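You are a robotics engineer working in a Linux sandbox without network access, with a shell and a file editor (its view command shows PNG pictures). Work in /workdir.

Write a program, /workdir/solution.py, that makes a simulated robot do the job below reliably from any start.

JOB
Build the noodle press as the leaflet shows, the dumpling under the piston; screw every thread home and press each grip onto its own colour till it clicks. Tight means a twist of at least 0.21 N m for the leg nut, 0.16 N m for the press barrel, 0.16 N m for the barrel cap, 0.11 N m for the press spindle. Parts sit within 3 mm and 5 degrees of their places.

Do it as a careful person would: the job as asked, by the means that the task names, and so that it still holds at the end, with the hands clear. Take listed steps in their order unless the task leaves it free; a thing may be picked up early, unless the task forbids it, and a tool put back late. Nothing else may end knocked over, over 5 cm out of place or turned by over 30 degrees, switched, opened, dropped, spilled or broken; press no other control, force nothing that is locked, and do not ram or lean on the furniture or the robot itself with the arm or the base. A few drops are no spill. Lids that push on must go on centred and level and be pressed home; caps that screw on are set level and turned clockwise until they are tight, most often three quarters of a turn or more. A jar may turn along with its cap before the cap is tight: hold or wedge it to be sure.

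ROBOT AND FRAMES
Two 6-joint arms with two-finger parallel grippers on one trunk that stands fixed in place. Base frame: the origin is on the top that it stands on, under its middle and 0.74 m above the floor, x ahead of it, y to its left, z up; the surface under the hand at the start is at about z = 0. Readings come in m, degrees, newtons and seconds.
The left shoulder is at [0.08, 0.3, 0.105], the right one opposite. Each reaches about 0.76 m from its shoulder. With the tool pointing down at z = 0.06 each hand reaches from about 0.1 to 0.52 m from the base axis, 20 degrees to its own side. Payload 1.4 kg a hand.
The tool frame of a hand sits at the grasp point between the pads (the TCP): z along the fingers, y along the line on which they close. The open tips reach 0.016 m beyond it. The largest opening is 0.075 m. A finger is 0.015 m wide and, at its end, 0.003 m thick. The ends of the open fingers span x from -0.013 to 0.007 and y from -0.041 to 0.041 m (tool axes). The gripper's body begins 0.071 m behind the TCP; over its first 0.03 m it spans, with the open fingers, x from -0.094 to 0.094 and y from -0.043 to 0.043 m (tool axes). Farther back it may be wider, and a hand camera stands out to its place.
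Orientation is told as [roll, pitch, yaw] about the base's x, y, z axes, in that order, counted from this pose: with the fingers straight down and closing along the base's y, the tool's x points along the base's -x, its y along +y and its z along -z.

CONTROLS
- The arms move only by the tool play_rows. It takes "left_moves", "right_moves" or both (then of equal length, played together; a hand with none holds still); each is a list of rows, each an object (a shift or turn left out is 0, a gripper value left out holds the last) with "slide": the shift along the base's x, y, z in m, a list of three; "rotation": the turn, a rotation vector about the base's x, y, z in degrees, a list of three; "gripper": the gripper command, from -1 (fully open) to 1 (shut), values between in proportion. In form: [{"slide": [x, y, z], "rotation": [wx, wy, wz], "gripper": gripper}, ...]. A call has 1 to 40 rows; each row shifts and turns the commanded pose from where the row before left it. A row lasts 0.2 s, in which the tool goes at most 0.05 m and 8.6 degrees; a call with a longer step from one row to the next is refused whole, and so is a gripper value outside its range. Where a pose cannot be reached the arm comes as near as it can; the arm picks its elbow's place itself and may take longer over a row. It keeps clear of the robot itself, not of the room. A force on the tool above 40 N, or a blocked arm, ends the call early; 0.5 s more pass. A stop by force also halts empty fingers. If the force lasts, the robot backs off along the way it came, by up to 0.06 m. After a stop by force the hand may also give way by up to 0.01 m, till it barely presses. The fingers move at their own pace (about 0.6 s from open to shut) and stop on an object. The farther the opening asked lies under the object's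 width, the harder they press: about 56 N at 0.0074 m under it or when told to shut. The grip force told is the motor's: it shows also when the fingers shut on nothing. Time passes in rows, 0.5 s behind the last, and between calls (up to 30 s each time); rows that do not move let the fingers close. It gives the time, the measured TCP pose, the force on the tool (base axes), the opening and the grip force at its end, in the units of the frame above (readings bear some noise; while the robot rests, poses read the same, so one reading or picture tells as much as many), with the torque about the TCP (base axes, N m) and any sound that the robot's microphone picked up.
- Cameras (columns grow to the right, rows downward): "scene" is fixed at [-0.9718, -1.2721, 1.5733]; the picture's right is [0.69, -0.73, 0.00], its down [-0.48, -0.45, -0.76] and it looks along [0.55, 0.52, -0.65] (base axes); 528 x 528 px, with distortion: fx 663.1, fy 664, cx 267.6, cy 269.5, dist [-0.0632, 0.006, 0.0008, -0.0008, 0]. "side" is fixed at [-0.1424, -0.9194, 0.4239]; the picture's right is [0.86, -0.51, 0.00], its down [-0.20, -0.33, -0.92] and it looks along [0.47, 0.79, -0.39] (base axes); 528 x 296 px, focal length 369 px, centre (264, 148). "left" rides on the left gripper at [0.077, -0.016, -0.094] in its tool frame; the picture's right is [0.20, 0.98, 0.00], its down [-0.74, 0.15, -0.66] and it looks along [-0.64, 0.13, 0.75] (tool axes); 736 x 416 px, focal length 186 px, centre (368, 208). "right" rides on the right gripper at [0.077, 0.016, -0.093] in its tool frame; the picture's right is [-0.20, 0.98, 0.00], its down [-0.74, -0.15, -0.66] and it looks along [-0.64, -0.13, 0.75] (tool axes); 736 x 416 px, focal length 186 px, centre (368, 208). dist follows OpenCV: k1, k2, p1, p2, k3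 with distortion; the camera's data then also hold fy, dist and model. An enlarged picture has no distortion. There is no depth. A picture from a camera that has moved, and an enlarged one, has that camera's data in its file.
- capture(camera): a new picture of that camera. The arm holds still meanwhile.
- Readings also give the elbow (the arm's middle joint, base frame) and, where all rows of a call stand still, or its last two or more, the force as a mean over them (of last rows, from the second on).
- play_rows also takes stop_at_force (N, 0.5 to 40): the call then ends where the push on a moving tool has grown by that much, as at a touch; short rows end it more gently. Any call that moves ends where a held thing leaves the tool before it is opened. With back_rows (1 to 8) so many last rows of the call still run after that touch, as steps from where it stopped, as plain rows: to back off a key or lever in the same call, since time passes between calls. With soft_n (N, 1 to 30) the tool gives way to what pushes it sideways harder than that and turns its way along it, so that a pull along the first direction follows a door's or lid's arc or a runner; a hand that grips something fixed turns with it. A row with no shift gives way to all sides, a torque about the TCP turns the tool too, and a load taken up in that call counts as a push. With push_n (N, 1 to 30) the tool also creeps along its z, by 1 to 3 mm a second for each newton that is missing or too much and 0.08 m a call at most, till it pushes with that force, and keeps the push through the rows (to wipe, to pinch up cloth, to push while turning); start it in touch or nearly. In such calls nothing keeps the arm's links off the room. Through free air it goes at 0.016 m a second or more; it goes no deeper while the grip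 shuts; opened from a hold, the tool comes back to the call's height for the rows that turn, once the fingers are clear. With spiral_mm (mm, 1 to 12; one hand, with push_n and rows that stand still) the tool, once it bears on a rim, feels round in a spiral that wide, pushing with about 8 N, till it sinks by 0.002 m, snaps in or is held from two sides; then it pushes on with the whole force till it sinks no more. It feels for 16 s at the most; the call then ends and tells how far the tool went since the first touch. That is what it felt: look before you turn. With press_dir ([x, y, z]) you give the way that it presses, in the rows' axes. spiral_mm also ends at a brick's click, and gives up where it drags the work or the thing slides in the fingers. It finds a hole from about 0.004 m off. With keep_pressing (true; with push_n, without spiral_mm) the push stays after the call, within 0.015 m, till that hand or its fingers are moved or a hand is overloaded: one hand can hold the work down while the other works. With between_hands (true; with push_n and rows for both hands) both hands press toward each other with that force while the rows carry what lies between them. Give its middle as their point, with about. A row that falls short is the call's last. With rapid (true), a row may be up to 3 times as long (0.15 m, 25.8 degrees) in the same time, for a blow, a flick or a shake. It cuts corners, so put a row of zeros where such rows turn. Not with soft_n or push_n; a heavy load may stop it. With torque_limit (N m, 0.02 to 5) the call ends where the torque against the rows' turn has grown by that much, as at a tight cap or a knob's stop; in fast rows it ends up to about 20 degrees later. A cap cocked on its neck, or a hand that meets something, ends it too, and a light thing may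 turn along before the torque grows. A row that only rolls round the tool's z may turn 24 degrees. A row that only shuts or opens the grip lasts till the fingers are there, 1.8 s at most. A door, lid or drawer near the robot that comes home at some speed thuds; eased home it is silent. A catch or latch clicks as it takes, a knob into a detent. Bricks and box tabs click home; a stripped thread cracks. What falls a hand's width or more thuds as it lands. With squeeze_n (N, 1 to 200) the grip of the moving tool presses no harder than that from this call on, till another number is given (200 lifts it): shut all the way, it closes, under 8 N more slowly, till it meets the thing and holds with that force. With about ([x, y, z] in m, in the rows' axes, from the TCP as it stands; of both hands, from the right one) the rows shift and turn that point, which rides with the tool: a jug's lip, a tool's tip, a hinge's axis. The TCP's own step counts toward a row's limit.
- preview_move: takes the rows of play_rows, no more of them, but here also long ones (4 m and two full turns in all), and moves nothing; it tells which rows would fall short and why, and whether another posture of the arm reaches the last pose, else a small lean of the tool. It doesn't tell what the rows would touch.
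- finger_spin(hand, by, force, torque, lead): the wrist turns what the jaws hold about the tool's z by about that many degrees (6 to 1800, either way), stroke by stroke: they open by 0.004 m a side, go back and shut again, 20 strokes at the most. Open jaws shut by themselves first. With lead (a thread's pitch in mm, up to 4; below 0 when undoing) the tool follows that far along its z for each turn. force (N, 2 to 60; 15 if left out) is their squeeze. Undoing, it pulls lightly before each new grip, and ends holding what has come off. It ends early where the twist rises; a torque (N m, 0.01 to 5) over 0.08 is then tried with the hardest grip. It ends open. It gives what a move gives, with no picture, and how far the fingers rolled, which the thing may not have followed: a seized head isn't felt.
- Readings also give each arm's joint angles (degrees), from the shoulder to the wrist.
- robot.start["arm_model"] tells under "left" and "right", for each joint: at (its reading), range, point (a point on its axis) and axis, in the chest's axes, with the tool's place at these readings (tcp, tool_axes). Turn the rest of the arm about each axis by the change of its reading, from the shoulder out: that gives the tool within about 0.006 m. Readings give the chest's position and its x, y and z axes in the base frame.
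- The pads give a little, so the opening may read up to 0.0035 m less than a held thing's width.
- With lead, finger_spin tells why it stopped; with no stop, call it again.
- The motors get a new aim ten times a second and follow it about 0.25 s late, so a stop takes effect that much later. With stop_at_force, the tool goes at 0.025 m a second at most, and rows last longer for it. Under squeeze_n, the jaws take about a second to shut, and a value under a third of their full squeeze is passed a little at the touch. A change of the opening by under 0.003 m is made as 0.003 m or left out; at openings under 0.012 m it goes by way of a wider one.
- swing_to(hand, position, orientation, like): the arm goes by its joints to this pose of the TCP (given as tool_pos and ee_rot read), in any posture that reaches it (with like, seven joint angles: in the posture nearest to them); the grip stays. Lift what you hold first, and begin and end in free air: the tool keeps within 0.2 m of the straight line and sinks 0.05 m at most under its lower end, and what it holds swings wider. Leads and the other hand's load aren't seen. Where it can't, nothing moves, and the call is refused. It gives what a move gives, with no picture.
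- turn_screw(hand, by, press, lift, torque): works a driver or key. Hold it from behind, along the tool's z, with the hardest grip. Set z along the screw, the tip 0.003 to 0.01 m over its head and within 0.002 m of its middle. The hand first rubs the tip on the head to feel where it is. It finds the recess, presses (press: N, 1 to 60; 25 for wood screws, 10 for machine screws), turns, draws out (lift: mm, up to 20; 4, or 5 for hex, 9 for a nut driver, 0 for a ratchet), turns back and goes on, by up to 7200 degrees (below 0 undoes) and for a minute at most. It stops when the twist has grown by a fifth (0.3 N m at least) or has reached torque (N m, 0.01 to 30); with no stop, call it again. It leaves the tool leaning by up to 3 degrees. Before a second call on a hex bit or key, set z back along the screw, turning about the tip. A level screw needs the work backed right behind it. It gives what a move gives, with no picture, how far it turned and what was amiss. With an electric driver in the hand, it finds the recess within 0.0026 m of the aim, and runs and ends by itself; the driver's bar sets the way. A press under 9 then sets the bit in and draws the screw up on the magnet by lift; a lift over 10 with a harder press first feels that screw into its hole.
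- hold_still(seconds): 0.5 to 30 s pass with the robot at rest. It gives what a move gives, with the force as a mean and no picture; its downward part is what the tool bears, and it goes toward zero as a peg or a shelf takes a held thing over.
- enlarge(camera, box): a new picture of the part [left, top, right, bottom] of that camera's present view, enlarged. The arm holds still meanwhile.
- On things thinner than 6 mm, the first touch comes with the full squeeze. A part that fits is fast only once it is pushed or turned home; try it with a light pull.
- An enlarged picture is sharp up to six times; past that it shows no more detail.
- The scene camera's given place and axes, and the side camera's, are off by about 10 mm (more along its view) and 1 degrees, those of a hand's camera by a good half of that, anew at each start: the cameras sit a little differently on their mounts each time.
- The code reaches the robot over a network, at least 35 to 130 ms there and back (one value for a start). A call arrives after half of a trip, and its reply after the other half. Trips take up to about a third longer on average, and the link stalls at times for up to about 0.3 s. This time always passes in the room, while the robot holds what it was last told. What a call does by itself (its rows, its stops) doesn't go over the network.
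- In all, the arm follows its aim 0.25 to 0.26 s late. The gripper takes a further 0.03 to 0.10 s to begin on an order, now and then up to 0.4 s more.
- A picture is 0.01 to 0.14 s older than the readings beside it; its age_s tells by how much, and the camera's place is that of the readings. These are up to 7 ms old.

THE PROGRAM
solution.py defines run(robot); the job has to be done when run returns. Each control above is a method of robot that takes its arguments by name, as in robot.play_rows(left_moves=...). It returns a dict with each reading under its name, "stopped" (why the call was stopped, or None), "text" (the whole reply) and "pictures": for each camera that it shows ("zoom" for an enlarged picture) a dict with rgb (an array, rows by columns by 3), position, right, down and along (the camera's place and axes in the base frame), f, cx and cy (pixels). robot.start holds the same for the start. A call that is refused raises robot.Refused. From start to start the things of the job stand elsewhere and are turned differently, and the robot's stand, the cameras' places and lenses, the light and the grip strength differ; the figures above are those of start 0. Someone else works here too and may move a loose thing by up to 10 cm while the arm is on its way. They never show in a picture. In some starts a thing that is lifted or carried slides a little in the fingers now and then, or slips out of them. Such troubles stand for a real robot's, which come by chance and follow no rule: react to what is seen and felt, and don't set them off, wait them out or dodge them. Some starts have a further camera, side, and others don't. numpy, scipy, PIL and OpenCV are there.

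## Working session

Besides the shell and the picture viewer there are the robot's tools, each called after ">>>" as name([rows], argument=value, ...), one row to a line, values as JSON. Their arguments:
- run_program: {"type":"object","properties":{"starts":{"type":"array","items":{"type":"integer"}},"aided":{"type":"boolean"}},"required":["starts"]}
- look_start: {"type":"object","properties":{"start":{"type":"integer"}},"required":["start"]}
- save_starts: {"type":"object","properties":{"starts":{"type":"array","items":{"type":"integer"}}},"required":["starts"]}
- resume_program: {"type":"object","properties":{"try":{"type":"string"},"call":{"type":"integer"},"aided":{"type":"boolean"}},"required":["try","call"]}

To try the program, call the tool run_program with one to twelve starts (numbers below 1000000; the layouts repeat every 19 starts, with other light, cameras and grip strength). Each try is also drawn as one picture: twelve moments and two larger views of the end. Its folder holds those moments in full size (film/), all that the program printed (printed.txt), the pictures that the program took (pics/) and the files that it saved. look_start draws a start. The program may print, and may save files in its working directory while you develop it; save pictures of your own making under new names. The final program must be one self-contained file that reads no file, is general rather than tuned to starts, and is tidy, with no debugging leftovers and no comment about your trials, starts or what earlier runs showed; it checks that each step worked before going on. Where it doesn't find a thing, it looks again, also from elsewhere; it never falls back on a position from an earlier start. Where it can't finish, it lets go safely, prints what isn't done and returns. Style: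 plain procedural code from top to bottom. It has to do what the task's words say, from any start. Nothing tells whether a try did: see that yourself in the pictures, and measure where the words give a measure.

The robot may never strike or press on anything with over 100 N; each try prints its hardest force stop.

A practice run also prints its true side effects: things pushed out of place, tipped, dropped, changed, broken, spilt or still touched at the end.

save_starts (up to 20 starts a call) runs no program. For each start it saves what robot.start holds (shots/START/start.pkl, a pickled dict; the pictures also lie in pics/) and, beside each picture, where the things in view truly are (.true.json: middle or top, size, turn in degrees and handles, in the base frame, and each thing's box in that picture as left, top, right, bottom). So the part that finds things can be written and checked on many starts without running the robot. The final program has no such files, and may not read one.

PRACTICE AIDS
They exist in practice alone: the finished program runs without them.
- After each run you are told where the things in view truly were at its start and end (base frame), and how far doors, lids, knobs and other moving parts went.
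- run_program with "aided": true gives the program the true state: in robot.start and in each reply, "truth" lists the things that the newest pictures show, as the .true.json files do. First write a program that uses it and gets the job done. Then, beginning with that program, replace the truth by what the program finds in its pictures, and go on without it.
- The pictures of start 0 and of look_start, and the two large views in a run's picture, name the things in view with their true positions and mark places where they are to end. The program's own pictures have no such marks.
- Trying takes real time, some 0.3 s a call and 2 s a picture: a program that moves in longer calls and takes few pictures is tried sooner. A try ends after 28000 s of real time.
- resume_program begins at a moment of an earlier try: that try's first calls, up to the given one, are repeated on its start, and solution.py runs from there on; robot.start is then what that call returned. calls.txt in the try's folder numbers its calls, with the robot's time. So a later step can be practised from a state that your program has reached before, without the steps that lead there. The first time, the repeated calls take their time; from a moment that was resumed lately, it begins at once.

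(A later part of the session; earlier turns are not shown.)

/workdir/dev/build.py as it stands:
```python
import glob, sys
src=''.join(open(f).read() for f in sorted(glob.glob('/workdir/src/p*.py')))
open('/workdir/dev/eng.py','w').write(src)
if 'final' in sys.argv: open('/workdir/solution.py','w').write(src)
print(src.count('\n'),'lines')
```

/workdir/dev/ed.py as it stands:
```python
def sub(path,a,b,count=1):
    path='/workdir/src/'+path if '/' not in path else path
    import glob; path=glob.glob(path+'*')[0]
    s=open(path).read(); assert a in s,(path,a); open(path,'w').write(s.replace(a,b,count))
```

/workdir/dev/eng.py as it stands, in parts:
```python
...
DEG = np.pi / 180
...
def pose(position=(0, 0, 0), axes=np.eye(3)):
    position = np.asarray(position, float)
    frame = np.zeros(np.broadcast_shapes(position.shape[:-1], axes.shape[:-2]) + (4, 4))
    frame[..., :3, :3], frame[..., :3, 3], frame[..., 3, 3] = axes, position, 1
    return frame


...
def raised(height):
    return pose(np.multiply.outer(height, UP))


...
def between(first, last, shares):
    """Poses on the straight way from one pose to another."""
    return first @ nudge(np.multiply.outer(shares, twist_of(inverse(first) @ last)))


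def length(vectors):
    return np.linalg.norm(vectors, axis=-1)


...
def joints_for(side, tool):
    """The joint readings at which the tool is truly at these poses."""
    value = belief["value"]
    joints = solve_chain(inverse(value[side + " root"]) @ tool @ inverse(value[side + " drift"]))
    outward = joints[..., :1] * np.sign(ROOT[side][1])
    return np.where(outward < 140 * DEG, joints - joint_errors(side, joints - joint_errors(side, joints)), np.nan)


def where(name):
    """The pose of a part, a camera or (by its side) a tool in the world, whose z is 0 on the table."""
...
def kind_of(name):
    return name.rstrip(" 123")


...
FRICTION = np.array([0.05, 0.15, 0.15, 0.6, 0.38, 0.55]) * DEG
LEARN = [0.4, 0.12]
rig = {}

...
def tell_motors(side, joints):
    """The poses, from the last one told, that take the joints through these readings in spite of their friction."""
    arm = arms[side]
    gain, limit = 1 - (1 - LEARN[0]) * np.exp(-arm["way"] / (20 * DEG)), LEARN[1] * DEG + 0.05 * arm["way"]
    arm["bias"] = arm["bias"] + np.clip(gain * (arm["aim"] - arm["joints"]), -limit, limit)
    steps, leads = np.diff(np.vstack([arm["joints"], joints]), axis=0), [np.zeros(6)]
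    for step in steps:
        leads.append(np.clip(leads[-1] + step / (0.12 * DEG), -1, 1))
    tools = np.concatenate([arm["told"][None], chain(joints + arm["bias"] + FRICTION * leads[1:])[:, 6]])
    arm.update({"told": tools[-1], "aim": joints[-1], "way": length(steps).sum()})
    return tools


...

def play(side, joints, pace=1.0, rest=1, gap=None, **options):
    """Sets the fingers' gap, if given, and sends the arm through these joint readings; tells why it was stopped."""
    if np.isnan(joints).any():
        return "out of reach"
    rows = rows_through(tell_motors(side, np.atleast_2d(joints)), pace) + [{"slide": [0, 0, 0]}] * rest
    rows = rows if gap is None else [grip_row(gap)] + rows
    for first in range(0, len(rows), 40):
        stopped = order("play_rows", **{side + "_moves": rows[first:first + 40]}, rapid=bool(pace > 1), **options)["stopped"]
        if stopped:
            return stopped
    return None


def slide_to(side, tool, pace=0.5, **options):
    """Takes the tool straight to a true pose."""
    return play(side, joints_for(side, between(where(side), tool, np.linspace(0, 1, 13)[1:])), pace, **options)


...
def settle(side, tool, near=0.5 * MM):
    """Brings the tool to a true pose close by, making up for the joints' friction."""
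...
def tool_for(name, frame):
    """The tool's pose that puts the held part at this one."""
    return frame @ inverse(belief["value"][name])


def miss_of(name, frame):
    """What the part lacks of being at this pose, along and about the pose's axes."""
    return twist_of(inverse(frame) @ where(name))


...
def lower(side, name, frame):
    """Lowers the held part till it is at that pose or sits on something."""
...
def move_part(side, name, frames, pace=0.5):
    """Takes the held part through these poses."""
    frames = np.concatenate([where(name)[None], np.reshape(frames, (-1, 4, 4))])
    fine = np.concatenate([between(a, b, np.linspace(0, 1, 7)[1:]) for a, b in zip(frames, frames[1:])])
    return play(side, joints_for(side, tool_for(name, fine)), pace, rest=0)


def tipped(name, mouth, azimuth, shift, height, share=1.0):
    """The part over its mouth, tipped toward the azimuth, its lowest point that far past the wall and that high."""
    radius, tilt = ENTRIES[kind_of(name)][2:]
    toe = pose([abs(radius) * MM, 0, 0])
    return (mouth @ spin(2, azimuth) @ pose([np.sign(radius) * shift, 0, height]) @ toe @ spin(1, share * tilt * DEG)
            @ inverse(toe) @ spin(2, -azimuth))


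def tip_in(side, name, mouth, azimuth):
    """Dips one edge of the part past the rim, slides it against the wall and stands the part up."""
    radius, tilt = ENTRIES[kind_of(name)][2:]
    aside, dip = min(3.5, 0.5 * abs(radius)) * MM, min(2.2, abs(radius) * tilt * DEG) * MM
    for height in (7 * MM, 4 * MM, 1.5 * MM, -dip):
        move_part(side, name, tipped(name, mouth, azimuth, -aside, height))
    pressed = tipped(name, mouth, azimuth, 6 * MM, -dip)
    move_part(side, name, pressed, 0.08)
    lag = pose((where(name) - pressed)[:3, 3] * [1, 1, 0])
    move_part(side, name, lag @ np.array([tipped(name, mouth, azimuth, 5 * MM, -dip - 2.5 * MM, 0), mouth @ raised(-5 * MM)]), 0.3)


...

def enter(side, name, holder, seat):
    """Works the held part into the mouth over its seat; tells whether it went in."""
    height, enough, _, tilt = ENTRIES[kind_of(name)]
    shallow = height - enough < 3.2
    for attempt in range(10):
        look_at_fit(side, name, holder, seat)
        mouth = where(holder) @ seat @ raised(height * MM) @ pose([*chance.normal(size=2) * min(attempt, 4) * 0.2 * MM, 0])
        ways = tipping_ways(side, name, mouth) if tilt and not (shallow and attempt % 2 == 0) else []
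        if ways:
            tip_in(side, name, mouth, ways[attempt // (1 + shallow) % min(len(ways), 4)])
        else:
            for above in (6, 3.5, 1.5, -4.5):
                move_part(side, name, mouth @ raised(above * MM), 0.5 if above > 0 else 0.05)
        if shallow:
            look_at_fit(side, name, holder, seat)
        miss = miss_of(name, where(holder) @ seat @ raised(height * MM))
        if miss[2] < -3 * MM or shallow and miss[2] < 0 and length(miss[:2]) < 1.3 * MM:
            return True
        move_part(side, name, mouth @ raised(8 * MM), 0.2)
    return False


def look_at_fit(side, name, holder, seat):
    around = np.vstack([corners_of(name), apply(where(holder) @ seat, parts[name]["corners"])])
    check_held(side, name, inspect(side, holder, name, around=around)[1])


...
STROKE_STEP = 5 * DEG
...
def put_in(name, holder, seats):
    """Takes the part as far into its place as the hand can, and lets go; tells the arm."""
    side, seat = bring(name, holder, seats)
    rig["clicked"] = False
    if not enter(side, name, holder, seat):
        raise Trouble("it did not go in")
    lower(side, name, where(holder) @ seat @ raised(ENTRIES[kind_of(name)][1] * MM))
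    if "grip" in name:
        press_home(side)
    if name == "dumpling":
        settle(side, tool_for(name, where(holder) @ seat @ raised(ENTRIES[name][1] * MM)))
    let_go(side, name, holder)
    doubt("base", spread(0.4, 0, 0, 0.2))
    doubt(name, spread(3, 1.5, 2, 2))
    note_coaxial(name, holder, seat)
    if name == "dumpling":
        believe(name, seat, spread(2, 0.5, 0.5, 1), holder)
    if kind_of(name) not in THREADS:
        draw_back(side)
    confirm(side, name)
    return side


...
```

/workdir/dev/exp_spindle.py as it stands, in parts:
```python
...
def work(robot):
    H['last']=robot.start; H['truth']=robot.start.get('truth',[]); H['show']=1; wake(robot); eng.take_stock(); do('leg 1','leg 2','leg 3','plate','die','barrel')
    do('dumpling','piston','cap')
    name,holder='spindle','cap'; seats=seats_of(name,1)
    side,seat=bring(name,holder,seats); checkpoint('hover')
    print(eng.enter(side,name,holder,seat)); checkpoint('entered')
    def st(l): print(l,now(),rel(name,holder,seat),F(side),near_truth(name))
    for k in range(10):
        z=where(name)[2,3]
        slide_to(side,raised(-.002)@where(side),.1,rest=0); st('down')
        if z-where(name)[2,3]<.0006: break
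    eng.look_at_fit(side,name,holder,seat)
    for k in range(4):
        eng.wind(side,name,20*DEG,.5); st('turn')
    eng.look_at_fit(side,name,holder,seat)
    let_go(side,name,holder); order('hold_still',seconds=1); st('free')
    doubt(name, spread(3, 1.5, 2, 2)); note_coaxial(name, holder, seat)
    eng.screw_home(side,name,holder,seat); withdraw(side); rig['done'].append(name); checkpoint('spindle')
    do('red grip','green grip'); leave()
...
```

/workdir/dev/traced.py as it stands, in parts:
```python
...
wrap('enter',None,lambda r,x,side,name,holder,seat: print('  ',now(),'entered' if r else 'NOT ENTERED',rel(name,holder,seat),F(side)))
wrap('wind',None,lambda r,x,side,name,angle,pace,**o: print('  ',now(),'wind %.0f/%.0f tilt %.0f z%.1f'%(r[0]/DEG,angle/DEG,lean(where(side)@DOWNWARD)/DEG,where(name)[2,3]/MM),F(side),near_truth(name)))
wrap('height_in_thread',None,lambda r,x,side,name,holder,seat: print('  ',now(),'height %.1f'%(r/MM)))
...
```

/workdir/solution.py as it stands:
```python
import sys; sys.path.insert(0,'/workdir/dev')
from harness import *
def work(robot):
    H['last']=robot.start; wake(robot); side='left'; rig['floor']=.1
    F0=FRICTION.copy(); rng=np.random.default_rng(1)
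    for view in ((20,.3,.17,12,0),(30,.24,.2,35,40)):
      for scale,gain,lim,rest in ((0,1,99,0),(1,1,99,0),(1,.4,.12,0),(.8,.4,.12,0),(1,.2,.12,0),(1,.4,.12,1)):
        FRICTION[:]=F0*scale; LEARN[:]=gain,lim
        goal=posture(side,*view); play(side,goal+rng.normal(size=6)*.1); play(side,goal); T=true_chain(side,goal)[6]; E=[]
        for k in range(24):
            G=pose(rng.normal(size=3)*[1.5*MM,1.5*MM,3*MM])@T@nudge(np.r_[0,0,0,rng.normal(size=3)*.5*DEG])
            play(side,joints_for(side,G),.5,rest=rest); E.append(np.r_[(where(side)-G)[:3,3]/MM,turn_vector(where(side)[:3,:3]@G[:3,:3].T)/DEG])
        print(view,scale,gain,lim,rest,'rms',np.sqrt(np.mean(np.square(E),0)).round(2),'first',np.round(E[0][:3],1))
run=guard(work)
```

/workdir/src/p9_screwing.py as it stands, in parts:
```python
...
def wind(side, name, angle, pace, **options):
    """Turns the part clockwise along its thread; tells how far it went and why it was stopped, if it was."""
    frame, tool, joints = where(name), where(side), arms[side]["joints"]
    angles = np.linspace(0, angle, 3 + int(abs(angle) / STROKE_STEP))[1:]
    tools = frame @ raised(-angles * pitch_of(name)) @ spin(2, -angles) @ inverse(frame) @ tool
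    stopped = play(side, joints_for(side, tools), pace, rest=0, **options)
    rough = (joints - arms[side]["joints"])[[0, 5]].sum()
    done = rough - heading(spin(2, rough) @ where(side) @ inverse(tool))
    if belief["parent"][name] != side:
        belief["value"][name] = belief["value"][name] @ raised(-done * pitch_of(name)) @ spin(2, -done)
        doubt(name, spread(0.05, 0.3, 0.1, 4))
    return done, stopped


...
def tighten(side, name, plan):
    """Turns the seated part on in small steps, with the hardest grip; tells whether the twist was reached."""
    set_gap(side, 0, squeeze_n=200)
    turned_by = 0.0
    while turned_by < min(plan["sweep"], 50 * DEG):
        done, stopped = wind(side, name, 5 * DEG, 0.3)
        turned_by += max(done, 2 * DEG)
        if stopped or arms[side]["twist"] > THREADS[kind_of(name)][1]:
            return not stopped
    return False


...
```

```bash
cd /workdir; PYTHONPATH=dev python - <<'E'
from ed import sub
import re,glob
sub('p5','LEARN = [0.4, 0.12]\n','')
sub('p5','1 - (1 - LEARN[0]) * np.exp(-arm["way"] / (20 * DEG)), LEARN[1] * DEG + 0.05 * arm["way"]','1 - 0.65 * np.exp(-arm["way"] / (25 * DEG)), 0.1 * DEG + 0.03 * arm["way"]')
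sub('p5','def play(side, joints, pace=1.0, rest=1, gap=None','def play(side, joints, pace=1.0, gap=None')
sub('p5','[{"slide": [0, 0, 0]}] * rest','[{"slide": [0, 0, 0]}]')
for f in glob.glob('src/p*.py'):
    s=open(f).read(); open(f,'w').write(s.replace(', rest=0',''))
sub('p8','''    frames = np.concatenate([where(name)[None], np.reshape(frames, (-1, 4, 4))])
    fine = np.concatenate([between(a, b, np.linspace(0, 1, 7)[1:]) for a, b in zip(frames, frames[1:])])
    return play(side, joints_for(side, tool_for(name, fine)), pace)
''','''    return play(side, joints_for(side, tool_for(name, frames)), pace)
''')
sub('p8','''    for height in (7 * MM, 4 * MM, 1.5 * MM, -dip):
        move_part(side, name, tipped(name, mouth, azimuth, -aside, height))
    pressed = tipped(name, mouth, azimuth, 6 * MM, -dip)
    move_part(side, name, pressed, 0.08)
    lag = pose((where(name) - pressed)[:3, 3] * [1, 1, 0])
    move_part(side, name, lag @ np.array([tipped(name, mouth, azimuth, 5 * MM, -dip - 2.5 * MM, 0), mouth @ raised(-5 * MM)]), 0.3)
''','''    for height in (7 * MM, 2.5 * MM, -dip):
        move_part(side, name, tipped(name, mouth, azimuth, -aside, height))
    move_part(side, name, tipped(name, mouth, azimuth, 5 * MM, -dip), 0.08)
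    upright = [tipped(name, mouth, azimuth, 4.5 * MM, -dip - (1 - share) * 2 * MM, share) for share in (0.5, 0)]
    move_part(side, name, np.array([*upright, mouth @ raised(-5 * MM)]), 0.3)
''')
sub('p8','''    """Works the held part into the mouth over its seat; tells whether it went in."""''','''    """Works the held part into the mouth over its seat, as far as the hand can take it; tells whether it went in."""''')
sub('p8','''            for above in (6, 3.5, 1.5, -4.5):
                move_part(side, name, mouth @ raised(above * MM), 0.5 if above > 0 else 0.05)
        if shallow:
            look_at_fit(side, name, holder, seat)
        miss = miss_of(name, where(holder) @ seat @ raised(height * MM))
        if miss[2] < -3 * MM or shallow and miss[2] < 0 and length(miss[:2]) < 1.3 * MM:
            return True
        move_part(side, name, mouth @ raised(8 * MM), 0.2)
''','''            move_part(side, name, mouth @ raised(5 * MM))
            settle(side, tool_for(name, mouth @ raised(2 * MM)), 0.7 * MM)
            move_part(side, name, mouth @ raised(-4.5 * MM), 0.05)
        if miss_of(name, mouth)[2] < -2.5 * MM and not shallow:
            lower(side, name, where(holder) @ seat @ raised(enough * MM))
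        look_at_fit(side, name, holder, seat)
        miss = miss_of(name, where(holder) @ seat @ raised(height * MM))
        if miss[2] < (0 if shallow else -min(6, 0.6 * (height - enough))) * MM and length(miss[:2]) < slack_of(name):
            return True
        slide_to(side, raised(8 * MM - miss[2]) @ where(side), 0.2)
''')
sub('p8','''def enter(''','''def slack_of(name):
    """How far off its seat's axis a part may seem to be when it has gone in."""
    return {"dish": 3.5, "dumpling": 4, "piston": 2}.get(name, 1.4) * MM


def enter(''')
sub('pa','''    lower(side, name, where(holder) @ seat @ raised(ENTRIES[kind_of(name)][1] * MM))
''','')
sub('p9','''    turned_by = 0.0
    while turned_by < min(plan["sweep"], 50 * DEG):
        done, stopped = wind(side, name, 5 * DEG, 0.3)
        turned_by += max(done, 2 * DEG)
        if stopped''','''    tool = where(side)
    for angle in np.arange(5 * DEG, min(plan["sweep"], 60 * DEG), 5 * DEG):
        stopped = wind(side, name, [angle], 0.3, tool)
        if stopped''')
E
sed -n '/^def wind/,/^def swing_back/p' src/p9_screwing.py; cat src/p2_shapes.py
```

```text
def wind(side, name, angle, pace, **options):
    """Turns the part clockwise along its thread; tells how far it went and why it was stopped, if it was."""
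    frame, tool, joints = where(name), where(side), arms[side]["joints"]
    angles = np.linspace(0, angle, 3 + int(abs(angle) / STROKE_STEP))[1:]
    tools = frame @ raised(-angles * pitch_of(name)) @ spin(2, -angles) @ inverse(frame) @ tool
    stopped = play(side, joints_for(side, tools), pace, **options)
    rough = (joints - arms[side]["joints"])[[0, 5]].sum()
    done = rough - heading(spin(2, rough) @ where(side) @ inverse(tool))
    if belief["parent"][name] != side:
        belief["value"][name] = belief["value"][name] @ raised(-done * pitch_of(name)) @ spin(2, -done)
        doubt(name, spread(0.05, 0.3, 0.1, 4))
    return done, stopped


def swing_back(side, name, plan):


# ---------------------------------------------------------------- shapes, drawn in mm

def edge(points):
    """Samples along a line of points: rows of a place and the step to the next one."""
    points = np.asarray(points, float) * MM
    return np.c_[(points[1:] + points[:-1]) / 2, np.diff(points, axis=0)]


def line(first, last):
    return edge(np.linspace(first, last, 2 + int(3 * length(np.subtract(last, first)) ** 0.5)))


def arc(radius, height, at=(0, 0), span=(0, 360)):
    count = 2 + int(5 * (radius * (span[1] - span[0]) * DEG) ** 0.5)
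    angles = np.linspace(*span, count) * DEG
    radius = radius / np.cos((angles[1] - angles[0]) / 2)
    return edge(np.c_[at[0] + radius * np.cos(angles), at[1] + radius * np.sin(angles), np.full(count, height)])


def oblong(half_x, half_y, height, at=(0, 0)):
    return [(at[0] + a * half_x, at[1] + b * half_y, height) for a, b in ((1, 1), (-1, 1), (-1, -1), (1, -1))]


def ring_of(corners):
    return [line(a, b) for a, b in zip(corners, corners[1:] + corners[:1])]


def turned(profile, rims=(), walls=(), at=(0, 0)):
    """A round piece from its (radius, height) profile; its rims and the walls above some show as edges."""
    skins = [np.array([*at, *a, *b]) * MM for a, b in zip(profile, profile[1:])]
    angles = np.arange(0, 360, 22.5) * DEG
    hull = [(at[0] + r * np.cos(a), at[1] + r * np.sin(a), z) for r, z in profile for a in angles]
    return {"skins": skins, "walls": [skins[index] for index in walls], "hulls": [np.array(hull) * MM],
            "edges": [arc(*profile[index], at) for index in rims]}


def solid(corners):
    return {"solids": [np.array(corners) * MM], "hulls": [np.array(corners) * MM]}


def block(half_x, half_y, bottom, top, at=(0, 0), shown=""):
    low, high = oblong(half_x, half_y, bottom, at), oblong(half_x, half_y, top, at)
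    edges = {"top": ring_of(high), "bottom": ring_of(low), "sides": [line(a, b) for a, b in zip(low, high)]}
    return solid(low + high) | {"edges": [one for word in shown.split() for one in edges[word]]}


def three_times(*pieces):
    """The pieces, drawn along x, once for each leg of the press."""
    copies = []
    for frame in spin(2, LEG_ANGLES):
        for piece in pieces:
            copy = {key: [apply(frame, one) for one in piece.get(key, [])] for key in ("solids", "hulls")}
            copy["edges"] = [np.c_[apply(frame, one[:, :3]), apply(frame, one[:, 3:])] for one in piece.get("edges", [])]
            copy["skins"] = [np.r_[frame[:2, :2] @ one[:2], one[2:]] for one in piece.get("skins", [])]
            copies.append(copy)
    return copies


def faces_of(corners):
    return np.unique(ConvexHull(corners).equations.round(6), axis=0)


def shape(colour, repeats, *pieces):
    """A part of that colour which looks the same so many times in a turn about its z; 0 if it is round."""
    model = {key: [one for piece in pieces for one in piece.get(key, [])]
             for key in ("edges", "walls", "skins", "solids", "hulls")}
    corners = np.unique(np.vstack(model["hulls"]).round(5), axis=0)
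    middle = (corners.min(axis=0) + corners.max(axis=0)) / 2
    return model | {"colour": colour, "repeats": repeats, "corners": corners, "middle": middle,
                    "radius": length(corners - middle).max(), "girth": length(corners[:, :2]).max(),
                    "skins": np.reshape(model["skins"], (-1, 6)), "solids": [faces_of(one) for one in model["solids"]]}


def grip_shape(colour):
    return shape(colour, 0, turned([(4.3, 20), (4.3, 0), (10.3, 0), (10.3, 26), (8.2, 28), (0, 28)], (1, 2, 3, 4), (2,)))


LEG_ANGLES = np.array([90, 210, 330]) * DEG
RACK_SLOTS = (79, 29, -21, -81)
PIN_X = {"red": -42.5, "green": 42.5}
SHAPES = {
    "base": shape(
        "dark", 3,
        turned([(100, 0), (100, 12), (98.5, 14), (47, 14), (46, 17.5), (42.5, 17.5), (42, 14), (0, 14)], (0, 2, 5)),
        *three_times(block(11.4, 11.4, 14, 36, (80, 0), "top sides"), {"edges": ring_of(oblong(7.3, 7.3, 36, (80, 0)))})),
    "dish": shape("pale", 0, turned([(0, 0), (38, 0), (55.7, 28), (36, 2), (0, 2)], (1, 2), (1,))),
    "leg": shape(
        "pale", 4, block(7, 7, 0, 70.4, shown="top sides"), turned([(4, 70.4), (4, 95), (3, 96), (0, 96)], (2,), (0,))),
    "plate": shape(
        "red", 3,
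        turned([(20.7, 0), (39, 0), (39, 10), (31.3, 10), (31.3, 17), (27.6, 17), (27.6, 10), (20.7, 10), (20.7, 0)], (4, 5)),
        *three_times(
            block(23.5, 13, 0, 10, (56.5, 0)), turned([(13, 0), (13, 10), (5, 10), (5, 0), (13, 0)], (2,), at=(80, 0)),
            {"edges": [one for z in (0, 10) for one in (
                arc(13, z, (80, 0), (-90, 90)), arc(39, z, span=(23, 97)),
                line((38, 13, z), (80, 13, z)), line((38, -13, z), (80, -13, z)))]})),
    "nut": shape("brass", 0, turned([(4.2, 0), (9, 0), (9, 4), (13.8, 4), (13.8, 13.7), (4.2, 14), (4.2, 0)], (3, 4, 5), (3,))),
    "die": shape("pale", 0, turned([(0, 0), (27, 0), (27, 15), (24.5, 15), (24.5, 3), (0, 3)], (1, 2, 3), (1,))),
    "barrel": shape("brass", 0, turned(
        [(31.5, 0), (35.6, 0), (35.6, 17.1), (27.5, 19.1), (27.5, 78), (24.7, 78), (24.7, 15), (31.5, 15), (31.5, 0)],
        (1, 2, 3, 4, 5), (1, 3))),
    "dumpling": shape("pale", 0, turned(
        [(0, 0), (15.8, 0), (20.2, 6), (21, 18), (20.2, 30), (15.8, 36), (0, 36)], (1, 2, 3, 4, 5), (1, 2, 3, 4))),
    "piston": shape(
        "pale", 0, turned([(0, 0), (24, 0), (24, 10), (8, 10), (8, 29), (7, 30), (0, 30)], (1, 2, 5), (1, 3))),
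    "cap": shape("brass", 0, turned(
        [(28, 0), (31, 0), (31, 13), (15.6, 13), (15.6, 27), (6.2, 27), (6.2, 10), (28, 10), (28, 0)], (1, 2, 4, 5), (1, 3))),
    "spindle": shape(
        "pale", 1, block(52.3, 7.8, 53.5, 60.5, shown="top bottom"), turned([(0, 0), (4.8, 0), (5.9, 1.5), (5.9, 54)], (1,), (2,)),
        *[turned([(7.3, 60.5), (7.3, 62), (3.8, 62), (3.8, 79.3), (0, 79.3)], (1, 3), (2,), (x, 0)) for x in PIN_X.values()]),
    "red grip": grip_shape("red"),
    "green grip": grip_shape("green"),
    "rack": shape(
        "brown", 2, block(30, 105, 0, 6, shown="top"), *[block(15.5, 15.5, 6, 28, (0, y), "top") for y in RACK_SLOTS]),
    "leaflet": shape(
        "pale", 1, solid([(x, y, z) for y in (-213, 213) for x, z in ((0, 0), (157, 266), (190, 0))]),
        {"edges": ring_of([(0, -213, 3), (0, 213, 3), (157, 213, 266), (157, -213, 266)])}),
    "pole": shape("dark", 0, turned([(47, 0), (47, 90), (22, 110), (22, 380), (80, 420), (80, 600)])),
    "mount": shape("dark", 2, block(39, 103, 0, 10)),
}
FINGER = faces_of(np.array(
    [(x, y, z) for x, z, thick in ((7.5, 16, 3), (-7, 16, 3), (-62, -40, 18), (-62, -60, 24), (7.5, -60, 24))
     for y in (0, thick)]) * MM)


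def finger_balls():
    """Balls (x, y, z, radius) that fill the finger on the tool's +y side when the hand is shut."""
    balls = []
    for z, radius in ((14, 2), (9, 2.3), (3, 3), (-5, 4), (-15, 5.5), (-28, 8), (-44, 11)):
        back = z - 21 + 1.3 * radius
        balls += [(x, radius, z, radius) for x in np.linspace(7 - radius, back, 3 + int((7 - back) / (3 * radius)))]
    return np.array(balls + [(x, 12, -58, 13) for x in (-4, -30, -56, -82)]) * MM


FINGER_BALLS = finger_balls()
PALM_BALLS = np.array([(x, y, -75, 16) for x in (-82, -57, -32, -7) for y in (-29, 0, 29)]
                      + [(-44, 0, z, 36) for z in (-105, -135, -165)] + [(-78, 0, -98, 20)]) * MM
CAMERA_BALLS = np.array([(10, 0, -118, 16), (45, 0, -115, 16), (85, -16, -108, 20), (85, 16, -108, 20)]) * MM
ARM_BALLS = {
    0: np.array([(0, 0, -60, 55), (10, 0, 0, 55)]) * MM,
    1: np.array([(0, 0, z, 42) for z in (70, 120, 170, 220, 264)]) * MM,
    2: np.array([(20, 0, 50, 42)] + [(x, 0, 60, 36) for x in (70, 115, 160, 205, 245)]) * MM,
    3: np.array([(0, 0, -40, 42), (20, 0, -74, 42), (-20, 0, -74, 42)]) * MM,
}


def hand_balls(gap):
    finger = FINGER_BALLS + [0, gap / 2, 0, 0]
    return np.vstack([finger, finger * [1, -1, 1, 1], PALM_BALLS, CAMERA_BALLS])


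def moved_balls(frames, balls):
    centres = apply(frames, balls[:, :3])
    return np.concatenate([centres, np.broadcast_to(balls[:, 3:], centres.shape[:-1] + (1,))], axis=-1)


def distance_to(model, points):
    """From points in a part's frame to its surface."""
    nearest = np.full(len(points), 9.0)
    for faces in model["solids"]:
        nearest = np.minimum(nearest, (points @ faces[:, :3].T + faces[:, 3]).max(axis=1))
    for x, y, r0, z0, r1, z1 in model["skins"]:
        r, z = np.hypot(points[:, 0] - x, points[:, 1] - y) - r0, points[:, 2] - z0
        share = np.clip((r * (r1 - r0) + z * (z1 - z0)) / ((r1 - r0) ** 2 + (z1 - z0) ** 2), 0, 1)
        nearest = np.minimum(nearest, np.hypot(r - share * (r1 - r0), z - share * (z1 - z0)))
    return nearest


def behind_solid(faces, eye, rays, ends, swell=-0.2 * MM):
    slopes = rays @ faces[:, :3].T + 1e-12
    crossings = (swell - faces[:, 3] - faces[:, :3] @ eye) / slopes
    entry = np.where(slopes < 0, crossings, 0).max(axis=1)
    return entry < np.minimum(np.where(slopes > 0, crossings, 9).min(axis=1), ends)


def behind_part(model, eye, points):
    """Which points a part hides from the eye, all in the part's frame."""
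    rays = points - eye
    ends = 1 - 1.2 * MM / length(rays)
    hidden = np.zeros(len(points), bool)
    for faces in model["solids"]:
        hidden |= behind_solid(faces, eye, rays, ends)
    with np.errstate(all="ignore"):
        for x, y, r0, z0, r1, z1 in model["skins"]:
            start = eye - [x, y, 0]
            if z0 == z1:
                share = (z0 - start[2]) / rays[:, 2]
                r = length(start[:2] + share[:, None] * rays[:, :2])
                hidden |= (share > 0) & (share < ends) & (r >= min(r0, r1)) & (r < max(r0, r1) - 0.2 * MM)
                continue
            slope = (r1 - r0) / (z1 - z0)
            r = r0 - 0.2 * MM + slope * (start[2] - z0)
            a = rays[:, 0] ** 2 + rays[:, 1] ** 2 - (slope * rays[:, 2]) ** 2
            b = rays[:, :2] @ start[:2] - r * slope * rays[:, 2]
            root = np.sqrt(b * b - a * (start[:2] @ start[:2] - r * r))
            for share in ((-b - root) / a, (-b + root) / a):
                z = start[2] + share * rays[:, 2]
                hidden |= (share > 0) & (share < ends) & (z > min(z0, z1)) & (z < max(z0, z1))
    return hidden


def behind_balls(balls, eye, points):
    rays, offsets = points - eye, balls[:, :3] - eye
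    along = rays @ offsets.T / length(rays)[:, None]
    across = length(offsets) ** 2 - along**2
    return ((along > 0) & (along < length(rays)[:, None]) & (across < balls[:, 3] ** 2)).any(axis=1)


def outline(model, eye):
    """The edge samples of a part as seen from the eye, and the number of the edge that each lies on."""
    edges = list(model["edges"])
    for x, y, r0, z0, r1, z1 in model["walls"]:
        cosine = (r0 + (r1 - r0) / (z1 - z0) * (eye[2] - z0)) / np.hypot(eye[0] - x, eye[1] - y)
        if abs(cosine) < 0.999:
            for angle in np.arctan2(eye[1] - y, eye[0] - x) + np.arccos(cosine) * np.array([-1, 1]):
                ends = [np.array([x + r * np.cos(angle), y + r * np.sin(angle), z]) / MM for r, z in ((r0, z0), (r1, z1))]
                edges.append(line(*ends))
    return np.vstack(edges), np.repeat(np.arange(len(edges)), [len(one) for one in edges])
```

```bash
cd /workdir; PYTHONPATH=dev python - <<'E'
from ed import sub
sub('p9','''    tool = where(side)
    for angle in np.arange(5 * DEG, min(plan["sweep"], 60 * DEG), 5 * DEG):
        stopped = wind(side, name, [angle], 0.3, tool)
        if stopped''','''    lead = 0.0
    for _ in range(min(int(plan["sweep"] / STROKE_STEP), 14)):
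        done, stopped = wind(side, name, STROKE_STEP, 0.3, lead)
        lead += STROKE_STEP - done
        if stopped''')
sub('p9','''def wind(side, name, angle, pace, **options):
    """Turns the part clockwise along its thread; tells how far it went and why it was stopped, if it was."""''','''def wind(side, name, angle, pace, lead=0.0, **options):
    """Turns the part on clockwise, the motors being ahead by the lead; tells how far it went and what stopped it."""''')
sub('p9','angles = np.linspace(0, angle,','angles = lead + np.linspace(0, angle,')
sub('/workdir/dev/traced.py','lambda r,x,side,name,angle,pace,**o:','lambda r,x,side,name,angle,pace,*a,**o:')
sub('/workdir/dev/exp_spindle.py',',.1,rest=0)',',.1)')
E
python dev/build.py; cp dev/exp_spindle.py solution.py
```

```text
2205 lines
```

>>> run_program(starts=[1], aided=true)

```text
start 1: the program ran to its end; ended at 275 s after 224 calls; force stops 0; side effects: np leg1 is still touched; picture: runs/059_start1/film.png
truly, at the start (base frame, m): press base middle [0.33, 0.227, 0.018], turned -90.0 degrees; noodle dish middle [0.086, 0.532, 0.014], turned 18.0 degrees; press leg middle [0.493, 0.078, 0.054], turned -106.0 degrees; press leg middle [0.48, 0.03, 0.054], turned -106.0 degrees; press leg middle [0.466, -0.018, 0.054], turned -106.0 degrees; press top plate middle [0.398, 0.486, 0.009], turned -20.0 degrees; noodle die middle [0.152, 0.097, 0.008], turned 25.0 degrees; rice dumpling middle [0.482, 0.177, 0.018], turned -75.0 degrees; press piston middle [0.252, -0.169, 0.015], turned -20.0 degrees; leg nut middle [0.405, -0.14, 0.007], turned 93.0 degrees; leg nut middle [0.183, -0.036, 0.007], turned 163.0 degrees; leg nut middle [0.302, 0.04, 0.007], turned -86.0 degrees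; press barrel middle [0.322, 0.705, 0.039], turned -150.0 degrees; barrel cap middle [0.102, 0.003, 0.014], turned 93.0 degrees; press spindle middle [0.449, -0.076, 0.046], turned -16.0 degrees; red spindle grip middle [0.237, 0.378, 0.011], turned -88.0 degrees
truly, at the end (base frame, m): press base middle [0.33, 0.227, 0.018], turned -90.0 degrees; noodle dish middle [0.086, 0.532, 0.014], turned 18.0 degrees; press leg middle [0.29, 0.157, 0.062], turned -120.0 degrees; press leg middle [0.407, 0.225, 0.254], turned -93.0 degrees; press leg middle [0.466, -0.018, 0.054], turned -106.0 degrees; press top plate middle [0.398, 0.486, 0.009], turned -20.0 degrees; noodle die middle [0.152, 0.097, 0.008], turned 25.0 degrees; rice dumpling middle [0.482, 0.177, 0.018], turned -75.0 degrees; press piston middle [0.252, -0.169, 0.015], turned -20.0 degrees; leg nut middle [0.405, -0.14, 0.007], turned 93.0 degrees; leg nut middle [0.183, -0.036, 0.007], turned 163.0 degrees; leg nut middle [0.302, 0.04, 0.007], turned -86.0 degrees; press barrel middle [0.322, 0.705, 0.039], turned -150.0 degrees; barrel cap middle [0.102, 0.003, 0.014], turned 93.0 degrees; press spindle middle [0.449, -0.076, 0.046], turned -16.0 degrees; red spindle grip middle [0.237, 0.378, 0.011], turned -88.0 degrees
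```

```bash
cd /workdir; f=$(ls -d runs/* | tail -1); echo $f; grep -v "wind\|height" $f/trace.txt | cut -c1-190 | head -150
```

```text
runs/059_start1
  gauge [-11.26  -1.35   0.96] median 0.6 missing: []
== [89] stock  sim 106 real 86 (waiting 66)
[89 t106] take leg 1 left cost 1.08 placing 0.40 tilt 23 [0.479 0.085 0.006]
   [104 t122] fit [-1.4  0.7 32.2 -0.   0.6] [-0.6  1.3 32.2  0.4  0.7] F[ 2 -1  1] T0.01 g13.4 [([0.291, 0.158], -121.0, 1, 0.047)]
   [114 t138] lowered [-1.2 -0.4 -0.8 -0.1 -0. ] F[-2  1 10] T0.17 g13.4 [([0.289, 0.158], -121.0, 2, 0.014)]
   [115 t138] fit [-1.2 -0.4 -0.8 -0.1 -0. ] [-1.2  0.2 -0.2  0.1  0. ] F[-2  1 10] T0.17 g13.4 [([0.289, 0.158], -121.0, 2, 0.014)]
   [115 t138] entered [-1.2  0.2 -0.2  0.1  0. ] F[-2  1 10] T0.17 g13.4
[119 t144] DONE leg 1 [([0.29, 0.157], -120.0, 0, 0.014)]
== [119] leg 1  sim 144 real 119 (waiting 95)
[119 t144] take leg 2 left cost 1.19 placing 0.42 tilt 23 [0.464 0.04  0.006]
   [134 t158] fit [-2.7 -0.6 32.4  0.4  0.8] [-1.9 -0.4 32.5  0.3  1.1] F[ 3 -2  0] T0.08 g13.4 [([0.407, 0.226], -91.0, 1, 0.048)]
   [140 t166] fit [ 2.6  0.7 19.7 -0.1 -0.5] [ 3.1  0.5 20.4 -0.2 -0.5] F[-3  2  2] T-0.02 g13.4 [([0.41, 0.227], -92.0, 2, 0.036)]
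   [142 t168] fit [ 2.8  0.  27.3 -0.2 -0.4] [ 2.1  0.2 26.3 -0.1 -0.4] F[-1  1 -2] T-0.01 g13.4 [([0.409, 0.227], -92.0, 2, 0.041)]
   [148 t176] fit [ 0.9  3.3 19.9  0.  -0.3] [ 1.8  3.1 20.6  0.  -0.3] F[1 1 6] T-0.05 g13.4 [([0.409, 0.23], -93.0, 1, 0.036)]
   [150 t178] fit [ 1.2  2.6 28.2 -0.1 -0. ] [ 0.9  3.1 27.7  0.  -0. ] F[-1  0 -2] T0.02 g13.4 [([0.408, 0.23], -93.0, 1, 0.043)]
   [156 t186] fit [ 2.9 -3.7 19.8 -0.3 -0.9] [ 3.2 -4.5 20.6 -0.3 -0.9] F[0 0 9] T0.03 g13.4 [([0.41, 0.222], -93.0, 2, 0.036)]
   [158 t188] fit [-1.  -3.2 26.9  0.   0.2] [-1.4 -3.3 26.1  0.   0.2] F[-1  1 -2] T0.00 g13.4 [([0.406, 0.223], -93.0, 1, 0.041)]
   [164 t196] fit [ 2.  -2.8 20.2 -0.2 -0.5] [ 2.2 -3.1 20.5 -0.2 -0.5] F[-4  0 -1] T0.04 g13.4 [([0.409, 0.224], -93.0, 2, 0.036)]
   [166 t198] fit [ 0.1 -2.8 27.7 -0.1  0.1] [-0.2 -2.6 27.2 -0.1  0.2] F[ 0  0 -2] T0.00 g13.4 [([0.407, 0.224], -93.0, 1, 0.042)]
   [172 t208] lowered [ 3.1  1.2 18.5 -0.2 -0.8] F[-2  1 16] T0.05 g13.4 [([0.41, 0.228], -93.0, 2, 0.036)]
   [173 t208] fit [ 3.1  1.2 18.5 -0.2 -0.8] [ 3.4  0.7 20.1 -0.2 -0.9] F[-2  1 16] T0.05 g13.4 [([0.41, 0.228], -93.0, 2, 0.036)]
   [175 t210] fit [ 3.5  0.6 28.3 -0.1 -0.7] [ 3.3  0.6 27.2 -0.1 -0.5] F[-3  0 -2] T0.02 g13.4 [([0.409, 0.227], -93.0, 1, 0.043)]
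   [181 t218] fit [-1.7  1.6 19.8 -0.4  0.2] [-2.   1.3 20.3 -0.4  0.3] F[-1  0  9] T-0.04 g13.4 [([0.405, 0.228], -93.0, 1, 0.036)]
   [183 t220] fit [-0.7  1.5 27.4 -0.2 -0. ] [-0.8  1.1 26.9 -0.2 -0. ] F[-2  1 -3] T-0.01 g13.4 [([0.406, 0.228], -93.0, 1, 0.043)]
   [189 t228] fit [ 1.3 -3.2 19.6  0.  -0.4] [ 1.4 -3.7 20.3 -0.  -0.4] F[1 0 7] T0.02 g13.4 [([0.408, 0.223], -94.0, 1, 0.036)]
   [191 t230] fit [-1.2 -3.  27.1  0.1  0.2] [-1.4 -2.8 26.5  0.1  0.2] F[-1  1 -2] T0.04 g13.4 [([0.406, 0.224], -93.0, 1, 0.042)]
   [197 t238] fit [ 0.9 -2.2 19.6  0.  -0.4] [ 0.8 -2.8 20.3 -0.  -0.4] F[-4  1  4] T0.05 g13.4 [([0.407, 0.224], -93.0, 1, 0.036)]
   [199 t240] fit [ 1.  -2.7 29.8 -0.  -0.6] [ 0.9 -2.7 29.  -0.1 -0.5] F[-2  0 -2] T0.04 g13.4 [([0.407, 0.224], -93.0, 1, 0.045)]
   [205 t250] lowered [ 4.  -0.3 18.1 -0.3 -0.7] F[-3 -1 16] T0.01 g13.4 [([0.41, 0.227], -93.0, 2, 0.036)]
   [206 t250] fit [ 4.  -0.3 18.1 -0.3 -0.7] [ 4.4 -0.2 19.8 -0.3 -0.8] F[-3 -1 16] T0.01 g13.4 [([0.41, 0.227], -93.0, 2, 0.036)]
   [208 t252] fit [ 4.4 -0.3 28.1 -0.3 -0.7] [ 4.2 -0.2 27.  -0.3 -0.6] F[-2  1 -2] T0.01 g13.4 [([0.41, 0.227], -93.0, 2, 0.043)]
   [214 t260] fit [-0.8  1.5 19.6 -0.1  0.2] [-1.1  1.4 20.1 -0.2  0.2] F[1 1 7] T-0.02 g13.4 [([0.406, 0.228], -93.0, 1, 0.036)]
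   [215 t262] NOT ENTERED [-0.6  1.2 28.  -0.1  0.2] F[-1  1 -3] T0.01 g13.4
leg 2: it did not go in
[216 t264] set down leg 2
leg 2: its place can't be reached with this grasp
[217 t265] set down leg 2
leg 2: its place can't be reached with this grasp
[218 t266] set down leg 2
leg 2: its place can't be reached with this grasp
[219 t268] set down leg 2
leg 2: its place can't be reached with this grasp
[220 t270] set down leg 2
leg 2: its place can't be reached with this grasp
[221 t271] set down leg 2
leg 2: its place can't be reached with this grasp
[222 t272] set down leg 2
leg 2: its place can't be reached with this grasp
[223 t274] set down leg 2
leg 2: its place can't be reached with this grasp
   [224] left hand out of reach, approached as far as the arm can: row 2 (row 2: joint 4 at its end (1 is at the shoulder); short by 0.009 m and 0.0 degrees)
[224 t275] set down leg 2
leg 2: its place can't be reached with this grasp
[224 t275] FAILED leg 2 [([0.407, 0.225], -93.0, 1, 0.206)]
== [224] leg 2  sim 275 real 247 (waiting 214)
Traceback (most recent call last):
  File "/workdir/dev/harness.py", line 58, in run
    try: work(robot)
         ~~~~^^^^^^^
  File "solution.py", line 5, in work
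    H['last']=robot.start; H['truth']=robot.start.get('truth',[]); H['show']=1; wake(robot); eng.take_stock(); do('leg 1','leg 2','leg 3','plate','die','barrel')
                                                                                                               ~~^^^^^^^^^^^^^^^^^^^^^^^^^^^^^^^^^^^^^^^^^^^^^^^^
  File "/workdir/dev/traced.py", line 29, in do
    if step[0] in names: assert eng.install(*step)
                                ~~~~~~~~~~~^^^^^^^
AssertionError
== [224] end  sim 275 real 247 (waiting 214)
```

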